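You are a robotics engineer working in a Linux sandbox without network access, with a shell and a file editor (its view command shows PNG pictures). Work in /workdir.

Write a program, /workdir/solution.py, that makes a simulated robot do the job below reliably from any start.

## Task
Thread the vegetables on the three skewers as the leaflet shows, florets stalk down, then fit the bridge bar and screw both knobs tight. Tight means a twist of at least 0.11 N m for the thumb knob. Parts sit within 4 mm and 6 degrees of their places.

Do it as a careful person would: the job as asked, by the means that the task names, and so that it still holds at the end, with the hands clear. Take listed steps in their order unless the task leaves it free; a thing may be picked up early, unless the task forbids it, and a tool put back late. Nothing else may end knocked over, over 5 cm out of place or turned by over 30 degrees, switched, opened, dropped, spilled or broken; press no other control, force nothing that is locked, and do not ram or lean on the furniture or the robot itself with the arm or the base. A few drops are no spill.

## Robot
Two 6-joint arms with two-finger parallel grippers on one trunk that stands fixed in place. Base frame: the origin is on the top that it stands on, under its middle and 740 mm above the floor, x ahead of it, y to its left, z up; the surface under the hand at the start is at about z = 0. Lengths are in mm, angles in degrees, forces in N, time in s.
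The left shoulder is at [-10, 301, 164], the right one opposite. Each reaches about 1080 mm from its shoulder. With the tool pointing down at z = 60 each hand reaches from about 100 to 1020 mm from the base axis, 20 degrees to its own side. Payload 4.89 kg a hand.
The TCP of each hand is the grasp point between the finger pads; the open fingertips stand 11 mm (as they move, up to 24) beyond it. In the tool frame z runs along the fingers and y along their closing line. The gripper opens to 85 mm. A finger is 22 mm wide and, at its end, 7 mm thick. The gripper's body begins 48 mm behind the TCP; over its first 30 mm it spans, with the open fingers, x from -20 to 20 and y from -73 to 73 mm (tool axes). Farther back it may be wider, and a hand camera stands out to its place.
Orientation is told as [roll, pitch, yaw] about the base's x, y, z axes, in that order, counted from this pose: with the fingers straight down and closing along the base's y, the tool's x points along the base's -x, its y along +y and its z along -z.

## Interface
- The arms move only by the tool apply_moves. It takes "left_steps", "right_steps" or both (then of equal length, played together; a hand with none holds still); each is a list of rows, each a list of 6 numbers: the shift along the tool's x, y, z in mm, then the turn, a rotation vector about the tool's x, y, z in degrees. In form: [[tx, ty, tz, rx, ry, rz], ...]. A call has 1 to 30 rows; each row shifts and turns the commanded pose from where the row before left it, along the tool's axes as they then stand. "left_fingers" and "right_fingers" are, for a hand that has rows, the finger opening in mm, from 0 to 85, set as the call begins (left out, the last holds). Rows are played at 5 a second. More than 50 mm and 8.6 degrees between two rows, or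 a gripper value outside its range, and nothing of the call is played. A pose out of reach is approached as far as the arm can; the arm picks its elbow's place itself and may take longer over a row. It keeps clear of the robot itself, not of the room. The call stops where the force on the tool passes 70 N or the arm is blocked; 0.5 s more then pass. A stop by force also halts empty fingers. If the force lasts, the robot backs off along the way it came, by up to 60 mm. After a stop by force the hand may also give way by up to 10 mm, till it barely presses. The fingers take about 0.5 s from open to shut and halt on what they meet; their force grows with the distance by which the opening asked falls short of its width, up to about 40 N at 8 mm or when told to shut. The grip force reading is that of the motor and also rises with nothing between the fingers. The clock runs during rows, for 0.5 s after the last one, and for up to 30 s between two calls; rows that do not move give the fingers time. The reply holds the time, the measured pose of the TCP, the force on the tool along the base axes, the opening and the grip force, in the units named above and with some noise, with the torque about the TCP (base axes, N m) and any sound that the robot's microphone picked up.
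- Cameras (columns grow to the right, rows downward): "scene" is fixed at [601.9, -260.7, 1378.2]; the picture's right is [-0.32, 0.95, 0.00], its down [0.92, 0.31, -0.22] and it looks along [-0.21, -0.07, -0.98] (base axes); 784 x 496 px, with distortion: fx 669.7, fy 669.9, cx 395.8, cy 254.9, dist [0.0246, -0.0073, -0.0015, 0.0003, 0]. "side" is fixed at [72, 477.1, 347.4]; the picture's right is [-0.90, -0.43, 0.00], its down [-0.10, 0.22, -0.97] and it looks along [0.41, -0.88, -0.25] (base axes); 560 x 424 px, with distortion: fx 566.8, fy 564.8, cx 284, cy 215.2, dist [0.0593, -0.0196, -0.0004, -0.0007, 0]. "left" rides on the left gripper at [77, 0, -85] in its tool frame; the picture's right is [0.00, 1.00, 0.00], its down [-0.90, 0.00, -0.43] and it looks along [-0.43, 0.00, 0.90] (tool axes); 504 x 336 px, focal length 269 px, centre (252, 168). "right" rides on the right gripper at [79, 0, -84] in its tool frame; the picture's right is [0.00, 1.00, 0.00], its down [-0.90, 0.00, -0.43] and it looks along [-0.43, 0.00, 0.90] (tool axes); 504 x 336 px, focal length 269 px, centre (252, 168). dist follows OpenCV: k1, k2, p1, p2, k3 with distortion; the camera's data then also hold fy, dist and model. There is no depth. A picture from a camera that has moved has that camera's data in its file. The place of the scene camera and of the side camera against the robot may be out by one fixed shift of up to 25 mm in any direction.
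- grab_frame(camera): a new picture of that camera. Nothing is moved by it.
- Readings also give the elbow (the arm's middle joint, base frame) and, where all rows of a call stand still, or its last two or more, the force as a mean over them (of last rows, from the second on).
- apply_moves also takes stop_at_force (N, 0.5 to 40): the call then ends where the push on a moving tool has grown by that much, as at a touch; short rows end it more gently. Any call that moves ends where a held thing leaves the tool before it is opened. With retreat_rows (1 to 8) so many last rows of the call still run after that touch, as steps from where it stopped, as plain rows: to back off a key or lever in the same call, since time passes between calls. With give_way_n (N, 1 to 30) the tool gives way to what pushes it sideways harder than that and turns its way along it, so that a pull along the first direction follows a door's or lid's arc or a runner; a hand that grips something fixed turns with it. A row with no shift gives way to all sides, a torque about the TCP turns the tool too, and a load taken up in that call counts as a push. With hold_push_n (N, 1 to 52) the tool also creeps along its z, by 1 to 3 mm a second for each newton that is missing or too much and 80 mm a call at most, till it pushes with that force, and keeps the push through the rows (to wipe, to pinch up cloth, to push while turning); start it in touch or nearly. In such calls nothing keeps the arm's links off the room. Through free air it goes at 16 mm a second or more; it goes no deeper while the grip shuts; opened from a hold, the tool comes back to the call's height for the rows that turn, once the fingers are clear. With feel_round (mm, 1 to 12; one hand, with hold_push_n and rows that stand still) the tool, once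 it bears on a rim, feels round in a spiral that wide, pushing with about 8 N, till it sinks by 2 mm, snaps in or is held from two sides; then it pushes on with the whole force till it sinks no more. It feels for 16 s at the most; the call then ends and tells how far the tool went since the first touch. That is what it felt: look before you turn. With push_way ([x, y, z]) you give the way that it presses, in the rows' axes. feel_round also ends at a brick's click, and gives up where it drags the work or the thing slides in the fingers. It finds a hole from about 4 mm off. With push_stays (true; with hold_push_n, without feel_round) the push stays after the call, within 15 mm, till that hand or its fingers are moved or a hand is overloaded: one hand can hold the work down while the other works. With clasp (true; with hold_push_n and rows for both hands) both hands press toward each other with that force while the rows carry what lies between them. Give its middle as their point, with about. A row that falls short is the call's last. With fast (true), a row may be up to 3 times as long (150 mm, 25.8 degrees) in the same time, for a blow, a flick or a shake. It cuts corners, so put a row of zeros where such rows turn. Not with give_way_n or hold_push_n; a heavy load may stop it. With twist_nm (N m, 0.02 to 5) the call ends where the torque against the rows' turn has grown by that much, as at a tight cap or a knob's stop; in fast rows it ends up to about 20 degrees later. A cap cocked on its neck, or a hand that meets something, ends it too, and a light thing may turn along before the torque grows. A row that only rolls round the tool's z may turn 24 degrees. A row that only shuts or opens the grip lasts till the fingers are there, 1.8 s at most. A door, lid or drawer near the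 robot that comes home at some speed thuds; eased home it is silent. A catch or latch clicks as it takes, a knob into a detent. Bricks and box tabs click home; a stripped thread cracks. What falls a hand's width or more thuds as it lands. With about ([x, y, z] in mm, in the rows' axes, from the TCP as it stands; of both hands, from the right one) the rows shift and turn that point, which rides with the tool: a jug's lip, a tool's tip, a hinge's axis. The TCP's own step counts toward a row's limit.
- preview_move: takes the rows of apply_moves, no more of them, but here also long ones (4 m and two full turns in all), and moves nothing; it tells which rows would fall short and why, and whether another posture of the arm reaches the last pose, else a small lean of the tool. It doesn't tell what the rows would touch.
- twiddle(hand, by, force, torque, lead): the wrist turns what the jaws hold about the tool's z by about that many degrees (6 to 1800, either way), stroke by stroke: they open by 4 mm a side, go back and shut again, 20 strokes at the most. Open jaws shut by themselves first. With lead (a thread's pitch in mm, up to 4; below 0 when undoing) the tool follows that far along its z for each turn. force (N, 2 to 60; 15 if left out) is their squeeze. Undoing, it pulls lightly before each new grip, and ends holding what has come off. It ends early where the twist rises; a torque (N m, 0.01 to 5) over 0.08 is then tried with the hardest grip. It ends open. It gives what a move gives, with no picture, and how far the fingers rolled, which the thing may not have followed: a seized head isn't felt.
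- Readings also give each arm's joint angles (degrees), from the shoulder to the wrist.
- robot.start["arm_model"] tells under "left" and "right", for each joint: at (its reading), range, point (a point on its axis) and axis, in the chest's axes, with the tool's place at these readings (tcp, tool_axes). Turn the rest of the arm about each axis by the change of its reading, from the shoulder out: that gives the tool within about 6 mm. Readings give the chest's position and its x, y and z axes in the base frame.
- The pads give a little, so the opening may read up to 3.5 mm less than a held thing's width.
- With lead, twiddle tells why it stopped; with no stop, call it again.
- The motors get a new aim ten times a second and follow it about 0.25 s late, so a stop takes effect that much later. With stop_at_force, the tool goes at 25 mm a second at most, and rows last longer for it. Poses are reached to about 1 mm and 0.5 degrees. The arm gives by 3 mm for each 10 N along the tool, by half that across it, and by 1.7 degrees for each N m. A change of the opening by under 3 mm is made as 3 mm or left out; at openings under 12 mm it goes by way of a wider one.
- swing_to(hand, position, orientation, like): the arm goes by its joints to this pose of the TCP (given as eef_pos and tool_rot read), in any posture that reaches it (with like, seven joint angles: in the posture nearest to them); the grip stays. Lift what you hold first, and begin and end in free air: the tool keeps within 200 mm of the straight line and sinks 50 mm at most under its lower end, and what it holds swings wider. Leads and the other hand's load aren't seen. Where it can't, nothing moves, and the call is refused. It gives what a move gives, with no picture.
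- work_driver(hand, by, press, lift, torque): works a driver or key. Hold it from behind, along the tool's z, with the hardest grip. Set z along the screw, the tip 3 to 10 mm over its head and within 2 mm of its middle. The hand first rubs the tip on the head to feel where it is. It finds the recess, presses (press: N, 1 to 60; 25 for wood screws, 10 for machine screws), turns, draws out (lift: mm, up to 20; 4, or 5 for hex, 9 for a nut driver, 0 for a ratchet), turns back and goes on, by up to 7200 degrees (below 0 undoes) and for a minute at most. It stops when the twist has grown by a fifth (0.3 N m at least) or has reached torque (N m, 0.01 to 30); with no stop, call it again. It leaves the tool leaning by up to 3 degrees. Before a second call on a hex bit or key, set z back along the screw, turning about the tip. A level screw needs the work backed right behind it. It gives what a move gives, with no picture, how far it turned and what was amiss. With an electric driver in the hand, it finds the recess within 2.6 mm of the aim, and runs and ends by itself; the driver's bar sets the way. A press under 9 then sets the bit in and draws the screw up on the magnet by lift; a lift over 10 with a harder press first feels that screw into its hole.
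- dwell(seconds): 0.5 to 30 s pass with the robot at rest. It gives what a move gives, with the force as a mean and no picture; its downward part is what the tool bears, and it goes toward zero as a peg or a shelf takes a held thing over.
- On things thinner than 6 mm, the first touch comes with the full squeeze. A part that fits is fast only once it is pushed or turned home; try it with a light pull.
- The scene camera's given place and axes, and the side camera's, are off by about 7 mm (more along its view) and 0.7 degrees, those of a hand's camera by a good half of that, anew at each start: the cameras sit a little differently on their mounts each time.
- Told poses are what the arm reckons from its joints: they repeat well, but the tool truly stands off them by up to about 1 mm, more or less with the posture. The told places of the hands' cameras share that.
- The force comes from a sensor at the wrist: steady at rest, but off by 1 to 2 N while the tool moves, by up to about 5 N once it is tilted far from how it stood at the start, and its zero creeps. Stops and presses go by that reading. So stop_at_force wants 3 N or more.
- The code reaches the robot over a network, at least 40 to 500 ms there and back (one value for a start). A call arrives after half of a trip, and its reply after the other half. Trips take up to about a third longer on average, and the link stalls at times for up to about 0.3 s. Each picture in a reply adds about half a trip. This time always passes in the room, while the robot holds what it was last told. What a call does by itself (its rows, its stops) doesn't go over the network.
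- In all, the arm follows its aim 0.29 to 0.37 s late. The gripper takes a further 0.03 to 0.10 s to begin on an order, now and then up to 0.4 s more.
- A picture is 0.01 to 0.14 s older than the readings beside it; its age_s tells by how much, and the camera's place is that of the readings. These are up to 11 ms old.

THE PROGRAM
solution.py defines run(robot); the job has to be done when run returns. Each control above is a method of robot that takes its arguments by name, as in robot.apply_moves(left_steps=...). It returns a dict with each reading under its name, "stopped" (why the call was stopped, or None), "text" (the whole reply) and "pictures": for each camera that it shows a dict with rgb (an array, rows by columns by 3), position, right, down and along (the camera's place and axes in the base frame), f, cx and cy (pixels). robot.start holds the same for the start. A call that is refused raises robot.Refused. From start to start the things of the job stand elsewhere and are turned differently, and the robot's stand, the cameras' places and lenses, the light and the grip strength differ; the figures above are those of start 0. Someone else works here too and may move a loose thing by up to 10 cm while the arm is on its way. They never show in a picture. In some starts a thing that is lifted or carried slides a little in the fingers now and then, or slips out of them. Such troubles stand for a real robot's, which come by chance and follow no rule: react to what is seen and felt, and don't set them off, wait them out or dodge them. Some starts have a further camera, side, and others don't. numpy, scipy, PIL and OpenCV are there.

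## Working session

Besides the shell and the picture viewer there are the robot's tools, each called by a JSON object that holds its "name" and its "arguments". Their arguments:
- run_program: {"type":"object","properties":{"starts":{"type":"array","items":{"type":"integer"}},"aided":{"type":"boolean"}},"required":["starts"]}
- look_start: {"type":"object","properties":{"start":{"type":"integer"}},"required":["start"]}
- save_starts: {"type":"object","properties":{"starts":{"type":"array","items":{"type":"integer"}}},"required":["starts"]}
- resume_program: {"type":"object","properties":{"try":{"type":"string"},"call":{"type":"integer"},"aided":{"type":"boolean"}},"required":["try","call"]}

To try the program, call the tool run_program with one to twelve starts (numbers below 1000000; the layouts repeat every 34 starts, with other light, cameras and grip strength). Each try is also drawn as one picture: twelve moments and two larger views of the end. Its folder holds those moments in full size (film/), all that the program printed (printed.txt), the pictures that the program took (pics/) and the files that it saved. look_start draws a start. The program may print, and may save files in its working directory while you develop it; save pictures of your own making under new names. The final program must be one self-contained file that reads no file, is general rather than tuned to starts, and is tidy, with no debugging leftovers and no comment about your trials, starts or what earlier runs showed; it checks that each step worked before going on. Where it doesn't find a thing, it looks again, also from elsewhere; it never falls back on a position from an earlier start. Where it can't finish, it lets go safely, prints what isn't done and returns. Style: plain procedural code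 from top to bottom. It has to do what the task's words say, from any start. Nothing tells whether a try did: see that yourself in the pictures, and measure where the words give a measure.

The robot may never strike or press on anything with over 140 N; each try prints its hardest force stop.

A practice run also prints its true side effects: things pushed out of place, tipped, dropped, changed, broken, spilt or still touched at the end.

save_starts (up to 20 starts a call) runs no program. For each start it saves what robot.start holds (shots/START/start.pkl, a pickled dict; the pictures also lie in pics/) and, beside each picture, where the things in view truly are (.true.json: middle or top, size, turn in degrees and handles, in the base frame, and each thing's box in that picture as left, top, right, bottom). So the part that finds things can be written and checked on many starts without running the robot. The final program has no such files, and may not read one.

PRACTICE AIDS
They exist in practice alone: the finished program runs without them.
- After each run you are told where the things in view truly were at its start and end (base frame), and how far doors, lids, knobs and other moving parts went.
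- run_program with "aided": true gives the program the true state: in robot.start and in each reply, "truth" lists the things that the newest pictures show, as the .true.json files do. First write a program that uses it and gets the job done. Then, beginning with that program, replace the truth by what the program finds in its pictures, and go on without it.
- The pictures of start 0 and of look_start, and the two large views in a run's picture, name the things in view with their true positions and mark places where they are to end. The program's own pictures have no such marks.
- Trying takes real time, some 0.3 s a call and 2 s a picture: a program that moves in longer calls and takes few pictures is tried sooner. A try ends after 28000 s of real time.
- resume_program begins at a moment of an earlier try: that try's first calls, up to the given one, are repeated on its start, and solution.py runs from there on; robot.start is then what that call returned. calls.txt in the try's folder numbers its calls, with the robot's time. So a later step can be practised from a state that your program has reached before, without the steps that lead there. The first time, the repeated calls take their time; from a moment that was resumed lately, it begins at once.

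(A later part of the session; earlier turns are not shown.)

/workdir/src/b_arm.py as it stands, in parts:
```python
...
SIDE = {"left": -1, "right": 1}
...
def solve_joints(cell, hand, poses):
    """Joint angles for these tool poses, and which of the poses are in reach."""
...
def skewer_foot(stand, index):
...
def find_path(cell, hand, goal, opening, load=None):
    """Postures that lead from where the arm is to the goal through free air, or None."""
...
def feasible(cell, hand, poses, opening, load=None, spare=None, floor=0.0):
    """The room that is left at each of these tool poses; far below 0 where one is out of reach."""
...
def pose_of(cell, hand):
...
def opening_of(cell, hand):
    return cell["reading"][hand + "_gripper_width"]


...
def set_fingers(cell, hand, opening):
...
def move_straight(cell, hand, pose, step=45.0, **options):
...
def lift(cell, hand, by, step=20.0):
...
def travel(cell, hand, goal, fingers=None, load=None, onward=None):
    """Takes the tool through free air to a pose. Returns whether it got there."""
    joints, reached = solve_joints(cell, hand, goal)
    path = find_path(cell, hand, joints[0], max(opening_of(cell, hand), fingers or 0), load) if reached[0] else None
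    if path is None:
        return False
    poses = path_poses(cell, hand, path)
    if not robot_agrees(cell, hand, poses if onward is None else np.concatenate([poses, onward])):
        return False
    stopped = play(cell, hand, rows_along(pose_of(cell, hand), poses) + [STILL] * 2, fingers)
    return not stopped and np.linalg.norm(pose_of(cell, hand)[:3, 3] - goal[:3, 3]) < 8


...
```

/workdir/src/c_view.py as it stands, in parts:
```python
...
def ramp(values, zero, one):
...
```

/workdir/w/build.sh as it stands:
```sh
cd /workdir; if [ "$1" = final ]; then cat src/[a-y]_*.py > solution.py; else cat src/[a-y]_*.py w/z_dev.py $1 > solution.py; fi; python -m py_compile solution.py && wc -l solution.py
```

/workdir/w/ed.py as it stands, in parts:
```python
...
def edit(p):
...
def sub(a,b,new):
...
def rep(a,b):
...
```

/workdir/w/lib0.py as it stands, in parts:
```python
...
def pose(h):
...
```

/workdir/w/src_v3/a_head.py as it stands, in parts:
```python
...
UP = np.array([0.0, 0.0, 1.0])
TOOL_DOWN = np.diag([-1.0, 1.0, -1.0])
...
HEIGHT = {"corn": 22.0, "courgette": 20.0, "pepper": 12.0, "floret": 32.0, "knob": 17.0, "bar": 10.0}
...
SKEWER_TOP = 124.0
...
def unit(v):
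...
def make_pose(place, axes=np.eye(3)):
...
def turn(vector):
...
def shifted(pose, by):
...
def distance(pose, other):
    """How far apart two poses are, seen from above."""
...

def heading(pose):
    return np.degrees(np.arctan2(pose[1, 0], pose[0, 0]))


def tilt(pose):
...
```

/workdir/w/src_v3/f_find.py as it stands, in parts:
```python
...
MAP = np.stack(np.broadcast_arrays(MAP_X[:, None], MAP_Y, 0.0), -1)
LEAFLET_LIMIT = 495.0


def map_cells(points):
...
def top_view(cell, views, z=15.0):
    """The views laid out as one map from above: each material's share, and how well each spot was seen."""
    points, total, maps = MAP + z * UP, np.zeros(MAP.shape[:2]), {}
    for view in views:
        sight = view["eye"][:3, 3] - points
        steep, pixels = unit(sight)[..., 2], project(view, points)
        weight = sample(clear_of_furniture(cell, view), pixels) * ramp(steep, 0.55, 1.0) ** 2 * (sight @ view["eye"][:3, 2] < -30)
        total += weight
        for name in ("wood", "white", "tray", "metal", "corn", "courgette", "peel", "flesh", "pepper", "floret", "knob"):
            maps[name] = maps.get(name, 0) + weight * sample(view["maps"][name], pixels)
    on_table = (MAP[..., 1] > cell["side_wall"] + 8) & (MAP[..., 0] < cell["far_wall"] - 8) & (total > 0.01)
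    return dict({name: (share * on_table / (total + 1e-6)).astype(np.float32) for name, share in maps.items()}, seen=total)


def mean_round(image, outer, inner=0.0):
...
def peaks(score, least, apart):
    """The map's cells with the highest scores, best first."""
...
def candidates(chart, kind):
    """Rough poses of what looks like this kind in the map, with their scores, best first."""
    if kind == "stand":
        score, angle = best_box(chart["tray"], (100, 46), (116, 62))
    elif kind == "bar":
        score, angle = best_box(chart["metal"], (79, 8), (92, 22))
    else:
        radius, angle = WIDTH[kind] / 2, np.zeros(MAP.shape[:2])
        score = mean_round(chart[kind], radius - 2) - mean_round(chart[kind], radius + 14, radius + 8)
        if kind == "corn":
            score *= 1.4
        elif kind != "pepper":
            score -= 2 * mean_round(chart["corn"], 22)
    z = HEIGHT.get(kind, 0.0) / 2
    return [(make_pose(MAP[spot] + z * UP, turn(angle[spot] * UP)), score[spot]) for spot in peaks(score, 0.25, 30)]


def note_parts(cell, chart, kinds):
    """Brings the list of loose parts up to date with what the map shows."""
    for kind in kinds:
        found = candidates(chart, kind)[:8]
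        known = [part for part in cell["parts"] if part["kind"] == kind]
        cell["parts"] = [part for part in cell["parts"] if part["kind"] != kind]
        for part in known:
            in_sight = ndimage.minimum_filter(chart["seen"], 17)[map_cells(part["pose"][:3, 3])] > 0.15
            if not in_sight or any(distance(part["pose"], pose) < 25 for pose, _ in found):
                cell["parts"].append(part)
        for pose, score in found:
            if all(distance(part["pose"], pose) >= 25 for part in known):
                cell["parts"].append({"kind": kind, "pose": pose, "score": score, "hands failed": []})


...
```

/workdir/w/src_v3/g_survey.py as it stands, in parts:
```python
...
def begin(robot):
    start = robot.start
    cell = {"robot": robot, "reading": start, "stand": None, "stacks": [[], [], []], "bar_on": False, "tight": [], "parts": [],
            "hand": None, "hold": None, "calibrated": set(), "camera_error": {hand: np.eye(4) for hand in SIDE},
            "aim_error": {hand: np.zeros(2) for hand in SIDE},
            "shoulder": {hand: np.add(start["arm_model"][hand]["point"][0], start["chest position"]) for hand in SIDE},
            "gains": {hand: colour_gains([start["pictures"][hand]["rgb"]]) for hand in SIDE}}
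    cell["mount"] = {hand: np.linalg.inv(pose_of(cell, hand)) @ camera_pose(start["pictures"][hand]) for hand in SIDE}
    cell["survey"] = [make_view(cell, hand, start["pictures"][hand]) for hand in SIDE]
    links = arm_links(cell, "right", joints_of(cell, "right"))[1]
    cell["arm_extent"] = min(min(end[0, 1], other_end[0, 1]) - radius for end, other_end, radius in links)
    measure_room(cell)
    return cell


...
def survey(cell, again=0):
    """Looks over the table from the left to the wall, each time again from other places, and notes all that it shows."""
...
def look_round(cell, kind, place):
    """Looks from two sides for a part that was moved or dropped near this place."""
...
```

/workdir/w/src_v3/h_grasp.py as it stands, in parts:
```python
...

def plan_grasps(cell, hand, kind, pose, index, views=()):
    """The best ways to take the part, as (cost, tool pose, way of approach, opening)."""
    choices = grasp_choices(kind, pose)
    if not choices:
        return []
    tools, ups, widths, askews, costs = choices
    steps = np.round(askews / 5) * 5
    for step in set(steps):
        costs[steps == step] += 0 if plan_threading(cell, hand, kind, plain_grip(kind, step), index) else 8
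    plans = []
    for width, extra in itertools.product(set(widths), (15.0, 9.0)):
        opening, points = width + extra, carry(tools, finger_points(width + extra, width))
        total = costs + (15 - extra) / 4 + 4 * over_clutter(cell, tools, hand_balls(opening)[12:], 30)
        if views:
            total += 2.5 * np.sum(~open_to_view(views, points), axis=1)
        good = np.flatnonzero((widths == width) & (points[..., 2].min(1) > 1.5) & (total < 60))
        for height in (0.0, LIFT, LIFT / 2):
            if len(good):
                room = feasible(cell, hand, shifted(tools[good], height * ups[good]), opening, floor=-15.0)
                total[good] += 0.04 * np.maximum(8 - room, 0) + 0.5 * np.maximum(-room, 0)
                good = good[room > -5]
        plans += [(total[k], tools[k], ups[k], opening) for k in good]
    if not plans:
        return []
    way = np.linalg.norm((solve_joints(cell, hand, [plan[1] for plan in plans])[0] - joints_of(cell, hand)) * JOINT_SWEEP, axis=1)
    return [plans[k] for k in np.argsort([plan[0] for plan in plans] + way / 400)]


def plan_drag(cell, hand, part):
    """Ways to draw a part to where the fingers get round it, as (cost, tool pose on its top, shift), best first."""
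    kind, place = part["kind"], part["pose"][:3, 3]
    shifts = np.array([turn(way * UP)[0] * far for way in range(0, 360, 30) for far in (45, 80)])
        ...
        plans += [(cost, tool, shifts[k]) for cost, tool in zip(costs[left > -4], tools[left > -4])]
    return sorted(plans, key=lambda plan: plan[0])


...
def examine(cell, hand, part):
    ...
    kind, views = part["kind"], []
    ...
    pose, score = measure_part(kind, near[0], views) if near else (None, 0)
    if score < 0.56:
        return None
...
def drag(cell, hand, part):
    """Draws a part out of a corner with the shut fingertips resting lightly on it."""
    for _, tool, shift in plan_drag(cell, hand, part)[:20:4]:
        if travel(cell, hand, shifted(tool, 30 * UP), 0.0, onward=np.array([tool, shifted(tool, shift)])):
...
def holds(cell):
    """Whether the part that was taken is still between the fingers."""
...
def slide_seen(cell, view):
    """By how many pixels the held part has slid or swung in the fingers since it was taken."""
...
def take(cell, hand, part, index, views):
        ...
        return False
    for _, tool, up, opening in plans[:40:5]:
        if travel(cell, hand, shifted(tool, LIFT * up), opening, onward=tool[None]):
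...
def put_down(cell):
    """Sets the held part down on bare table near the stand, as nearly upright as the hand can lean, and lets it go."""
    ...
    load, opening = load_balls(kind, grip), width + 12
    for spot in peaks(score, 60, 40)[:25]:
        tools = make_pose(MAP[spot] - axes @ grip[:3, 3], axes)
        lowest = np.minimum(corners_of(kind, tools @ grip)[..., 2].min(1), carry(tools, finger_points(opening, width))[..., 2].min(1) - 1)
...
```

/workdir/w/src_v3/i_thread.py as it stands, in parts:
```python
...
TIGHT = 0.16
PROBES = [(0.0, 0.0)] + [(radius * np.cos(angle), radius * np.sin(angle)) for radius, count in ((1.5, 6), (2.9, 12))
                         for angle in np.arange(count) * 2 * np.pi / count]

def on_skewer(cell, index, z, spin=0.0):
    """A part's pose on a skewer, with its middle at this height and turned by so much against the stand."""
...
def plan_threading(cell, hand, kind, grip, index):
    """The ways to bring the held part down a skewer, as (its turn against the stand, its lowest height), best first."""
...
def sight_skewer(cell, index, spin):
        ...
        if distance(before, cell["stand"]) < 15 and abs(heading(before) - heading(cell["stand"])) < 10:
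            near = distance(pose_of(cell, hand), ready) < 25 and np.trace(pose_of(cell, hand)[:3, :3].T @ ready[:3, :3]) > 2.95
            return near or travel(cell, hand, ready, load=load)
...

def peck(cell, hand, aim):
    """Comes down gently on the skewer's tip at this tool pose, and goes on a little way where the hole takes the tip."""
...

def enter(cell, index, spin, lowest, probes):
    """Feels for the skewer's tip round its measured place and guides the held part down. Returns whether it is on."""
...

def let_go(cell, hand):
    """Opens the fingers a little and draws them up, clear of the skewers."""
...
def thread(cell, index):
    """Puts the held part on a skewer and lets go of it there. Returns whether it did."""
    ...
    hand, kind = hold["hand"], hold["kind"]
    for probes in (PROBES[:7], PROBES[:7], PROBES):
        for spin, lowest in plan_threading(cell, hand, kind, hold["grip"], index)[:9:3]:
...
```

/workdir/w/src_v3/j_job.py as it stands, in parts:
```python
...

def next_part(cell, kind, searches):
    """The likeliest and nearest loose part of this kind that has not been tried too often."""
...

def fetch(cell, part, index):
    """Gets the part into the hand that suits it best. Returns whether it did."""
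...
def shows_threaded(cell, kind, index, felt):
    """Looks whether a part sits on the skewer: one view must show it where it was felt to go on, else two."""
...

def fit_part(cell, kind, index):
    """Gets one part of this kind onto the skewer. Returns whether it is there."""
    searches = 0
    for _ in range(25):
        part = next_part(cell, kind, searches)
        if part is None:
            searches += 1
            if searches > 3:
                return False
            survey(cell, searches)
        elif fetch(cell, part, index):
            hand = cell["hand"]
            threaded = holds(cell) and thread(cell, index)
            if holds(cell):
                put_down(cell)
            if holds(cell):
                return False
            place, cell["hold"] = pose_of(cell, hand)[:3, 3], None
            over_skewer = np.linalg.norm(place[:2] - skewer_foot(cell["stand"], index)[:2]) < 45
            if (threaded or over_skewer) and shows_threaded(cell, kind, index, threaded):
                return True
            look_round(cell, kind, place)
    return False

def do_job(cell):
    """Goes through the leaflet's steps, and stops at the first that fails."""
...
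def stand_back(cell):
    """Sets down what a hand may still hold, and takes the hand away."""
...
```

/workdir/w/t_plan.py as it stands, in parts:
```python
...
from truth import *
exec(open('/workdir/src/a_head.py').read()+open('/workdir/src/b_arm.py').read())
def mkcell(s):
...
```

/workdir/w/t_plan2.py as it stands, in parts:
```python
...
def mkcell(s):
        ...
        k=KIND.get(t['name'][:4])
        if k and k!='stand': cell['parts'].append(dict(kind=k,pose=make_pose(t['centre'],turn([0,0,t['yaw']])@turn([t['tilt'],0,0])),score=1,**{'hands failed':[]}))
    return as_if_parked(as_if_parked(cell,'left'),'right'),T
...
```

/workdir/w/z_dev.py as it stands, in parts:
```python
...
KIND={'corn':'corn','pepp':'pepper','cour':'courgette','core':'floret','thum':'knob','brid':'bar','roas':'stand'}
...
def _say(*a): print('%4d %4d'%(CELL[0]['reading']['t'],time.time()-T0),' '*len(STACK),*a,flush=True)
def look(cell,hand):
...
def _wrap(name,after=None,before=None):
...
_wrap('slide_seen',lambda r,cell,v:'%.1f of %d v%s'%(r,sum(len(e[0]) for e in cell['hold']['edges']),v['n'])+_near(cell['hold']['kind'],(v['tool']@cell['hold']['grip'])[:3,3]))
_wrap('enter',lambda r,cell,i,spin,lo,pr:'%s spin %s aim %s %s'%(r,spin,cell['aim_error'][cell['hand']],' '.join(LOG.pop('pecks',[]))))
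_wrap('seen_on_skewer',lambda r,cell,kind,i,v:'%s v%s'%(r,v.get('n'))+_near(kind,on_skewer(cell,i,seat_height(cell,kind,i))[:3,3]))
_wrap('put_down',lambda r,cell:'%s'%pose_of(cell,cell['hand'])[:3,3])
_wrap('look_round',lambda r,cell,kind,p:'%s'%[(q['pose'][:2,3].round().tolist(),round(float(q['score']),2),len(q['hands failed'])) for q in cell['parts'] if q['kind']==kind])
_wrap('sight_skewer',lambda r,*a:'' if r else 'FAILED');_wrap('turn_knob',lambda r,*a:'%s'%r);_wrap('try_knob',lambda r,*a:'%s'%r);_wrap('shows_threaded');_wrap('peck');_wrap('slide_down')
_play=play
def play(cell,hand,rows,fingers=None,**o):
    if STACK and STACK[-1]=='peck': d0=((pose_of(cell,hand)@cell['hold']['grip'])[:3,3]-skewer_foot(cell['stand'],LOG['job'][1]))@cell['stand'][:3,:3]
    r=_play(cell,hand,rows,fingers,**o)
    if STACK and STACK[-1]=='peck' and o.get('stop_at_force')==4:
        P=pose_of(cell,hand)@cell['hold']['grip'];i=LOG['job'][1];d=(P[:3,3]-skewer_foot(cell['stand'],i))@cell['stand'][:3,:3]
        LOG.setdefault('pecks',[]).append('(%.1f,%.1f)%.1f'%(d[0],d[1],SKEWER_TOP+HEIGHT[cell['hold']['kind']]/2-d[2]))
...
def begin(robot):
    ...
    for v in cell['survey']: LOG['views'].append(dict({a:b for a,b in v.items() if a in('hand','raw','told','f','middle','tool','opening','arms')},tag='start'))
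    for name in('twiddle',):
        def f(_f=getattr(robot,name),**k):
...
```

```bash
cd /workdir && cat > w/e1.py <<'E'
from ed import *
edit('src/b_arm.py')
rep('''    joints, reached = solve_joints(cell, hand, goal)
    path = find_path(cell, hand, joints[0], max(opening_of(cell, hand), fingers or 0), load) if reached[0] else None
''','''    if fingers is not None and fingers < opening_of(cell, hand) - 10:
        set_fingers(cell, hand, fingers)
    joints, reached = solve_joints(cell, hand, goal)
    path = find_path(cell, hand, joints[0], max(opening_of(cell, hand), fingers or 0), load) if reached[0] else None
''')
edit('src/a_head.py')
rep('''def heading(pose):''','''def alike(pose, other):
    """Whether two poses are turned nearly the same way."""
    return np.trace(pose[:3, :3].T @ other[:3, :3]) > 2.95


def heading(pose):''')
edit('src/f_find.py')
sub('def note_parts(cell, chart, kinds):','        known = [part','''def doubt(cell, pose, score):
    """How unlikely a find is to be a part of this job: by its looks, and by how far it lies from the stand."""
    return distance(pose, cell["stand"]) + 4 * max(abs(pose[1, 3] - cell["stand"][1, 3]) - WORK_AREA, 0) - 1000 * score


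def note_parts(cell, chart, kinds):
    """Brings the list of loose parts up to date with what the map shows."""
    for kind in kinds:
        found = [(pose, score) for pose, score in candidates(chart, kind)
                 if min(cell["far_wall"] - pose[0, 3], pose[1, 3] - cell["side_wall"]) > 16]
        found = sorted(found, key=lambda find: doubt(cell, *find))[:6]
''')
rep('''LEAFLET_LIMIT = 495.0
''','''LEAFLET_LIMIT = 495.0
WORK_AREA = 400.0
''')
rep('''    z = HEIGHT.get(kind, 0.0) / 2
    return [(make_pose(MAP[spot] + z * UP, turn(angle[spot] * UP)), score[spot]) for spot in peaks(score, 0.25, 30)]''','''    z, least = HEIGHT.get(kind, 0.0) / 2, {"bar": 0.45, "knob": 0.36}.get(kind, 0.25)
    return [(make_pose(MAP[spot] + z * UP, turn(angle[spot] * UP)), score[spot]) for spot in peaks(score, least, 30)]''')
rep('''        if kind == "corn":
            score *= 1.4
        elif kind != "pepper":
            score -= 2 * mean_round(chart["corn"], 22)''','''        if kind == "corn":
            score *= 1.4
        elif kind != "pepper":
            score -= 2 * mean_round(chart["corn"], 22)''')
rep('''"corn", "courgette", "peel", "flesh", "pepper", "floret", "knob"):''','''"corn", "courgette", "pepper", "floret", "knob"):''')
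edit('src/h_grasp.py')
rep('''def plan_grasps(cell, hand''','''def distinct(plans, count):
    """The first plans whose tool poses differ plainly from each other."""
    kept = []
    for plan in plans:
        if len(kept) < count and not any(alike(plan[1], other[1]) for other in kept):
            kept.append(plan)
    return kept


def plan_grasps(cell, hand''')
rep('''total[good] += 0.04 * np.maximum(8 - room, 0) + 0.5 * np.maximum(-room, 0)''','''total[good] += 0.1 * np.maximum(8 - room, 0) + 0.5 * np.maximum(-room, 0)''')
rep('''    return [plans[k] for k in np.argsort([plan[0] for plan in plans] + way / 400)]''','''    return distinct([plans[k] for k in np.argsort([plan[0] for plan in plans] + way / 400)], 16)''')
rep('''    return sorted(plans, key=lambda plan: plan[0])''','''    return distinct(sorted(plans, key=lambda plan: plan[0]), 12)''')
rep("plan_drag(cell, hand, part)[:20:4]","plan_drag(cell, hand, part)")
rep("in plans[:40:5]:","in plans:")
rep('''    if score < 0.56:''','''    if score < (0.65 if kind in ("knob", "bar") else 0.55):''')
rep('''    for spot in peaks(score, 60, 40)[:25]:
''','''    spots = peaks(score, 60, 40)[:25]
    uprights = make_pose(np.reshape([MAP[spot] for spot in spots], (-1, 1, 3)) + 15 * UP, turn(np.arange(0, 360, 30)[:, None] * UP) @ TOOL_DOWN)
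    cramped = np.sum(feasible(cell, hand, uprights, opening, floor=-15.0) > 5, axis=1) < 5
    for spot in [spots[k] for k in np.argsort(cramped, kind="stable")]:
''')
edit('src/i_thread.py')
sub('PROBES = ','def on_skewer','''OFFSETS = np.stack(np.meshgrid(*[np.arange(-6.0, 6.1, 0.3)] * 2), -1)


''')
rep('''np.trace(pose_of(cell, hand)[:3, :3].T @ ready[:3, :3]) > 2.95''','''alike(pose_of(cell, hand), ready)''')
sub('def peck(cell','def let_go','''def expected_offset(cell, hand, tool):
    """How far from its measured place a hole should find the tip, by where the earlier ones did. One share of
    that is taken to be fixed in the room, the other to turn with the tool."""
    def shares(pose):
        return np.c_[np.eye(2), unit(pose[:2, :2].T).T]

    slopes = np.vstack([1.2 * np.eye(4)] + [shares(pose) for pose, _ in cell["entries"][hand]])
    offsets = np.hstack([np.zeros(4)] + [offset for _, offset in cell["entries"][hand]])
    return shares(tool) @ np.linalg.lstsq(slopes, offsets, rcond=None)[0]


def next_offset(kind, expected, misses):
    """Where to try next. A miss (x, y, depth) sinks the deeper, the nearer the pointed tip was to the hole's middle."""
    belief = np.exp(-np.hypot(np.linalg.norm(OFFSETS - expected, axis=-1), 0.5) / 1.3)
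    if misses:
        off = np.linalg.norm(OFFSETS[..., None, :] - np.array(misses)[:, :2], axis=-1)
        rest = np.array(misses)[:, 2] - 0.85 * np.maximum((3.0 if kind == "knob" else 3.6) - off, 0)
        flat = (rest.sum(-1, keepdims=True) + 0.25 * 0.5) / (len(misses) + 0.25)
        belief *= np.prod((1 + ((rest - flat) / 0.8) ** 2) ** -2 * (ramp(off, 0.5, 1.3) + 0.03), axis=-1)
        belief *= np.exp(-(flat[..., 0] - 0.5) ** 2 / 3)
    return OFFSETS.reshape(-1, 2)[np.argmax(ndimage.gaussian_filter(belief, 2))]


def peck(cell, hand, aim):
    """Comes down gently on the skewer's tip at this tool pose, and goes on a little way where the hole takes the tip."""
    stopped = move_straight(cell, hand, shifted(aim, 3.5 * UP), 4, stop_at_force=4)
    if not stopped and distance(pose_of(cell, hand), aim) > 0.35:
        stopped = move_straight(cell, hand, shifted(aim, 2.5 * UP), 4, stop_at_force=4)
    if not stopped:
        move_straight(cell, hand, shifted(aim, -7 * UP), 0.8, stop_at_force=3.2)


def slide_down(cell, hand, z, force):
    tool = pose_of(cell, hand)
    return move_straight(cell, hand, shifted(tool, (z - tool[2, 3]) * UP), 3.5, stop_at_force=force, give_way_n=3)


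def guide_home(cell, hand, z):
    """Takes the part down the skewer; where it catches on the way, eases it off and tries a little aside."""
    for aside in ((0, 0, 2), (0.8, 0, 2), (-1.6, 0, 2), (0.8, 0.8, 2), (0, -1.6, 2)):
        if not slide_down(cell, hand, z, 8) or pose_of(cell, hand)[2, 3] < z + 12:
            return
        lift(cell, hand, np.array(aside))


def enter(cell, index, spin, lowest, pecks):
    """Feels for the skewer's tip round its measured place and guides the held part down. Returns whether it is on."""
    hold, misses = cell["hold"], []
    hand, kind = hold["hand"], hold["kind"]
    touching, deepest = on_skewer(cell, index, np.array([[SKEWER_TOP + HEIGHT[kind] / 2], [lowest]]), spin) @ np.linalg.inv(hold["grip"])
    expected = expected_offset(cell, hand, touching)
    if move_straight(cell, hand, shifted(touching, np.r_[expected, 14]), 12, stop_at_force=8):
        return False
    for _ in range(pecks):
        peck(cell, hand, shifted(touching, np.r_[next_offset(kind, expected, misses), 0]))
        tool = pose_of(cell, hand)
        offset = (tool - touching)[:3, 3] * [1, 1, -1]
        if holds(cell) and offset[2] > 4.5:
            if kind != "knob":
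                slide_down(cell, hand, touching[2, 3] - 14, 6)
            hold["slid"] = slide_seen(cell, look(cell, hand)) > 5
        depth = touching[2, 3] - pose_of(cell, hand)[2, 3]
        if holds(cell) and not hold["slid"] and depth > (4.5 if kind == "knob" else 11):
            cell["entries"][hand].append((touching, np.clip(offset[:2], -3, 3)))
            if kind != "knob":
                guide_home(cell, hand, deepest[2, 3])
            return True
        misses.append(offset)
        lift(cell, hand, (max(depth, 0) + 4) * UP)
        if depth < -2:
            hold["grip"] = np.linalg.inv(tool) @ shifted(tool @ hold["grip"], depth * UP)
        if depth < -2 or hold["slid"] or not holds(cell):
            break
    return False


''')
rep("for probes in (PROBES[:7], PROBES[:7], PROBES):","for pecks in (7, 7, 12):")
rep("lowest, probes):","lowest, pecks):")
edit('src/g_survey.py')
rep('''"aim_error": {hand: np.zeros(2) for hand in SIDE},''','''"entries": {hand: [] for hand in SIDE},''')
edit('src/j_job.py')
sub('def next_part','def fetch','''def next_part(cell, kind, search):
    """The likeliest loose part of this kind that has not been tried too often; those seen for sure come first."""
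    parts = [part for part in cell["parts"] if part["kind"] == kind and len(part["hands failed"]) <= search + 4 * part["sure"]]
    return min(parts, default=None,
               key=lambda part: doubt(cell, part["pose"], part["score"] + part["sure"]) + 200 * len(part["hands failed"]))


''')
sub('def fit_part','def do_job','''def fit_part(cell, kind, index):
    """Gets one part of this kind onto the skewer. Returns whether it is there."""
    for search, attempt in itertools.product(range(4), range(9)):
        if search and not attempt:
            survey(cell, search)
        part = next_part(cell, kind, search // 2)
        if part is not None and fetch(cell, part, index):
            hand = cell["hand"]
            threaded = holds(cell) and thread(cell, index)
            if holds(cell):
                put_down(cell)
            if holds(cell):
                return False
            place, cell["hold"] = pose_of(cell, hand)[:3, 3], None
            over_skewer = np.linalg.norm(place[:2] - skewer_foot(cell["stand"], index)[:2]) < 45
            if (threaded or over_skewer) and shows_threaded(cell, kind, index, threaded):
                return True
            look_round(cell, kind, place)
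    return False


''')
edit('src/f_find.py')
rep('''"score": score, "hands failed": []}''','''"score": score, "sure": False, "hands failed": []}''')
edit('w/z_dev.py')
rep("cell['aim_error'][cell['hand']]","LOG.pop('exp','')")
rep("_wrap('peck');","_wrap('peck');_wrap('expected_offset',lambda r,*a:LOG.update(exp=r));")
rep("o.get('stop_at_force')==4:","o.get('stop_at_force')==3.2:")
rep("d=(P[:3,3]-skewer_foot(cell['stand'],i))@cell['stand'][:3,:3]","d=(P[:3,3]-skewer_foot(cell['stand'],i))")
rep("for q in cell['parts'] if q['kind']==kind])","for q in sorted(cell['parts'],key=lambda q:doubt(cell,q['pose'],q['score'])) if q['kind']==kind][:3])")
sub("    for name in('twiddle',):","    return cell","""    def f(_f=robot.twiddle,**k):
        r=_f(**k);h=k['hand'];_say('twiddle',r.get('fingers rolled'),r[h+'_eef_pos'],r[h+'_torque'],r['stopped'],r.get('heard',''));return r
    robot.twiddle=f
""")
rep("""_play=play
""","""_agrees=robot_agrees
def robot_agrees(cell,hand,poses):
    r=_agrees(cell,hand,poses)
    if not r: _say('refused',STACK[-1:],hand,poses[-1][:3,3])
    return r
_play=play
""")
E
cd w && python e1.py && cd .. && sed -i "s/score=1,\*\*/score=1,sure=False,**/" w/t_plan2.py && cat > w/t1.py <<'E'
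from ds import *
rng=np.random.default_rng(0)
for kind,hole,cap in(('corn',3.6,1.2),('knob',3.0,.8)):
  for sd in(1,1.8):
    N=[]
    for _ in range(150):
        o=rng.normal(size=2)*sd;base=rng.uniform(-.3,2);m=[]
        for n in range(1,20):
            p=next_offset(kind,np.zeros(2),m)+rng.normal(size=2)*.3;off=np.linalg.norm(p-o)
            if off<cap: break
            m.append(np.r_[p,base+.85*max(hole-off,0)+rng.normal()*.35])
        N.append(n)
    print(kind,sd,np.mean(N).round(1),np.percentile(N,[50,90,97,100]))
E
python w/t1.py; cat > w/t2.py <<'E'
from t_plan2 import *
for s in map(int,sys.argv[1:]):
    cell,T=mkcell(s)
    for p in cell['parts']:
        d=min(np.linalg.norm(p['pose'][:2,3]-c) for c in([60,-420],[60,420]))
        if d<150 or np.linalg.norm(p['pose'][:2,3])<150:
            o=[]
            for h in SIDE:
                pl=plan_grasps(cell,h,p['kind'],p['pose'],0)
                o.append('%s %s'%(h,[(round(float(c),1),int(180-tilt(t)),int(min(feasible(cell,h,shifted(t,z*u),op,floor=-15.) for z in(0,35,70)))) for c,t,u,op in pl[:3]]))
            print(s,p['kind'],p['pose'][:2,3].astype(int),int(d),*o)
E
python w/t2.py $(seq 0 33)
```

```text
corn 1 2.2 [2. 4. 5. 6.]
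corn 1.8 3.8 [ 4.    7.    8.53 11.  ]
knob 1 3.3 [ 3.  6.  8. 10.]
knob 1.8 5.3 [ 4. 10. 12. 19.]
0 courgette [ 185 -373] 133 left [(2.0, 9, 10), (2.0, 9, 11), (2.0, 9, 10)] right [(5.1, 30, 11), (5.1, 30, 11), (5.1, 30, 13)]
0 knob [ 160 -322] 140 left [(0.7, 0, 3), (0.7, 0, 0), (1.0, 0, 2)] right [(12.3, 30, 16), (12.3, 30, 20), (12.3, 30, 16)]
1 knob [ 205 -415] 145 left [(9.7, 9, 4), (9.7, 9, 4), (9.8, 9, 4)] right [(12.3, 30, 10), (12.3, 30, 10), (13.5, 30, 4)]
3 courgette [103   1] 421 left [(8.7, 41, -2), (9.1, 54, -1), (9.3, 54, -1)] right [(8.7, 41, -2), (9.1, 54, -1), (9.3, 54, -1)]
4 courgette [109  62] 361 left [(3.9, 20, 7), (3.9, 20, 9), (3.9, 20, 8)] right [(3.9, 20, 9), (3.9, 20, 7), (4.1, 20, 5)]
4 pepper [ 191 -436] 131 left [(4.0, 20, 6), (5.1, 30, 18), (6.9, 20, 9)] right [(9.9, 30, 1), (9.9, 30, 1), (12.3, 54, 6)]
4 knob [146 -32] 397 left [(9.6, 9, 5), (9.6, 9, 5), (9.7, 9, 4)] right [(9.6, 9, 5), (9.7, 9, 4), (9.9, 9, 0)]
5 courgette [132  10] 416 left [(4.6, 20, 1), (4.6, 20, 1), (5.1, 30, 9)] right [(4.6, 20, 1), (4.6, 20, 1), (5.1, 30, 9)]
5 floret [ 164 -380] 111 left [(5.4, 20, -1), (7.2, 20, -2), (8.3, 41, 0)] right [(8.3, 41, 0), (8.9, 54, 0), (8.9, 41, 1)]
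5 knob [120 -53] 371 left [(11.2, 20, 7), (11.2, 20, 9), (11.2, 20, 10)] right [(11.2, 20, 7), (11.3, 20, 6), (11.2, 20, 9)]
5 knob [  71 -116] 304 left [(9.2, 9, 15), (9.2, 9, 18), (9.2, 9, 15)] right [(0.0, 0, 15), (0.0, 0, 10), (0.0, 0, 11)]
8 pepper [ 116 -298] 134 left [(2.0, 9, 13), (3.9, 9, 5), (5.0, 9, 12)] right [(9.2, 54, 7), (11.2, 41, 3), (12.1, 54, 19)]
9 floret [ 192 -388] 135 left [(1.2, 9, 9), (1.2, 9, 8), (1.4, 9, 6)] right [(3.6, 30, 9), (3.6, 30, 9), (3.6, 30, 11)]
10 floret [ 186 -495] 146 left [(3.6, 30, 8), (3.6, 30, 8), (6.0, 41, 0)] right [(2.8, 20, 3), (3.6, 30, 12), (3.6, 30, 12)]
11 corn [103 -53] 369 left [(5.1, 30, 7), (5.1, 30, 16), (5.9, 41, 6)] right [(5.9, 41, 6), (5.9, 41, 6), (6.2, 30, 0)]
11 knob [ 105 -278] 148 left [(0.0, 0, 11), (0.0, 0, 9), (0.0, 0, 9)] right [(14.7, 41, 3), (15.4, 54, 7), (15.5, 54, 6)]
12 corn [124 -23] 402 left [(5.1, 29, 7), (5.1, 30, 15), (5.1, 30, 12)] right [(5.1, 29, 7), (5.1, 30, 15), (5.1, 30, 12)]
14 pepper [ 151 -506] 125 left [] right [(6.9, 30, 6), (6.9, 30, 6), (12.0, 41, 0)]
14 courgette [135  40] 387 left [(3.9, 20, 11), (3.9, 20, 13), (3.9, 20, 9)] right [(3.9, 20, 11), (3.9, 20, 13), (3.9, 20, 13)]
15 pepper [ 161 -344] 126 left [(2.7, 9, 4), (3.8, 9, 4), (5.1, 9, 6)] right [(5.9, 30, 5), (7.5, 41, 8), (8.1, 30, 13)]
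18 pepper [ 194 -418] 134 left [(3.9, 20, 14), (5.1, 30, 15), (6.9, 20, 14)] right [(5.1, 30, 15), (5.1, 30, 15), (6.6, 30, 14)]
21 courgette [114  80] 344 left [(1.4, 0, 0), (2.0, 9, 7), (2.1, 9, 6)] right [(1.4, 0, 0), (2.0, 9, 7), (2.0, 0, -2)]
21 floret [ 200 -440] 141 left [(2.5, 20, 7), (2.4, 20, 12), (2.5, 20, 7)] right [(6.1, 41, 4), (5.8, 30, 0), (6.2, 41, 2)]
23 knob [ 147 -326] 128 left [(9.3, 9, 7), (9.3, 9, 6), (9.4, 9, 6)] right [(12.3, 30, 12), (12.6, 30, 7), (13.8, 41, 14)]
24 pepper [ 181 -373] 129 left [(2.0, 9, 8), (4.7, 9, 1), (5.0, 9, 8)] right [(6.4, 30, 3), (7.2, 30, 0), (7.5, 30, 3)]
24 knob [100 -54] 368 left [(12.3, 30, 12), (12.6, 30, 5), (12.9, 30, 2)] right [(13.4, 30, 0), (14.2, 30, 0), (14.1, 41, 5)]
25 corn [144  25] 403 left [(3.7, 9, 1), (3.9, 20, 15), (3.9, 20, 15)] right [(3.7, 9, 1), (3.9, 20, 13), (3.9, 20, 15)]
26 floret [ 193 -384] 137 left [(1.2, 9, 11), (1.2, 9, 10), (1.2, 9, 7)] right [(3.6, 30, 13), (3.6, 30, 13), (3.6, 30, 10)]
27 pepper [ 197 -367] 146 left [(1.8, 0, -1), (3.5, 9, 19), (3.9, 20, 12)] right [(5.6, 20, 2), (6.6, 30, 21), (6.6, 30, 21)]
29 courgette [100 -75] 347 left [(3.9, 20, 9), (3.9, 20, 12), (3.9, 20, 14)] right [(5.6, 30, 4), (5.6, 30, 4), (6.0, 29, 0)]
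30 floret [ 142 -500] 114 left [] right [(9.8, 30, -3), (13.2, 41, -1), (13.2, 41, -1)]
31 pepper [ 181 -346] 141 left [(1.2, 0, 2), (2.5, 0, 3), (3.5, 0, 3)] right [(5.1, 30, 15), (5.1, 30, 15), (6.6, 30, 9)]
32 knob [142 -22] 406 left [(11.2, 20, 11), (11.2, 20, 9), (11.2, 20, 13)] right [(11.2, 20, 9), (11.2, 20, 11), (11.2, 20, 13)]
```

```bash
cd /workdir && cat > w/x_near.py <<'E'


def do_job(cell):
    global next_part,thread,shows_threaded
    if not survey(cell,0): return
    seen={}
    for v in LOG['views']:
        for t in v.get('all') or []:
            if KIND.get(t['name'][:4]) not in(None,'stand'): seen[tuple(t['centre'])]=t
    hard=[t for t in seen.values() if np.hypot(t['centre'][0]-60,t['centre'][1]+420)<130 or np.hypot(*t['centre'][:2])<132]
    print([(t['name'],t['centre'],t['tilt']) for t in hard])
    np0=next_part;th0=thread;sh0=shows_threaded
    for i,t in enumerate(hard[:3]):
        kind=KIND[t['name'][:4]];target=np.array(t['centre'],float)
        others=[p for p in cell['parts'] if p['kind']==kind and np.linalg.norm(p['pose'][:2,3]-target[:2])>30]
        def next_part(cell,kind,search):
            p=np0(dict(cell,parts=[p for p in cell['parts'] if all(distance(p['pose'],o['pose'])>25 for o in others)]),kind,search)
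            if p is None: raise SystemExit('lost')
            return p
        thread=th0;shows_threaded=sh0
        if kind=='knob':
            def thread(cell,index):
                if plan_threading(cell,cell['hand'],'knob',cell['hold']['grip'],index):
                    put_down(cell);cell['hold']=None;raise SystemExit('knob ok')
                return False
        try:
            if fit_part(cell,kind,i): cell['stacks'][i].append(kind)
        except SystemExit as e: print(e)
def run(robot):
    cell=begin(robot);do_job(cell);stand_back(cell);c=cell
    LOG['cell']={k:c[k] for k in c if k not in('robot','survey','chart')};LOG['cell']['reading']={k:v for k,v in c['reading'].items() if k not in('pictures',)}
    pickle.dump(LOG,open('views.pkl','wb'))
E
sh w/build.sh w/x_near.py
```

```text
1697 solution.py
```

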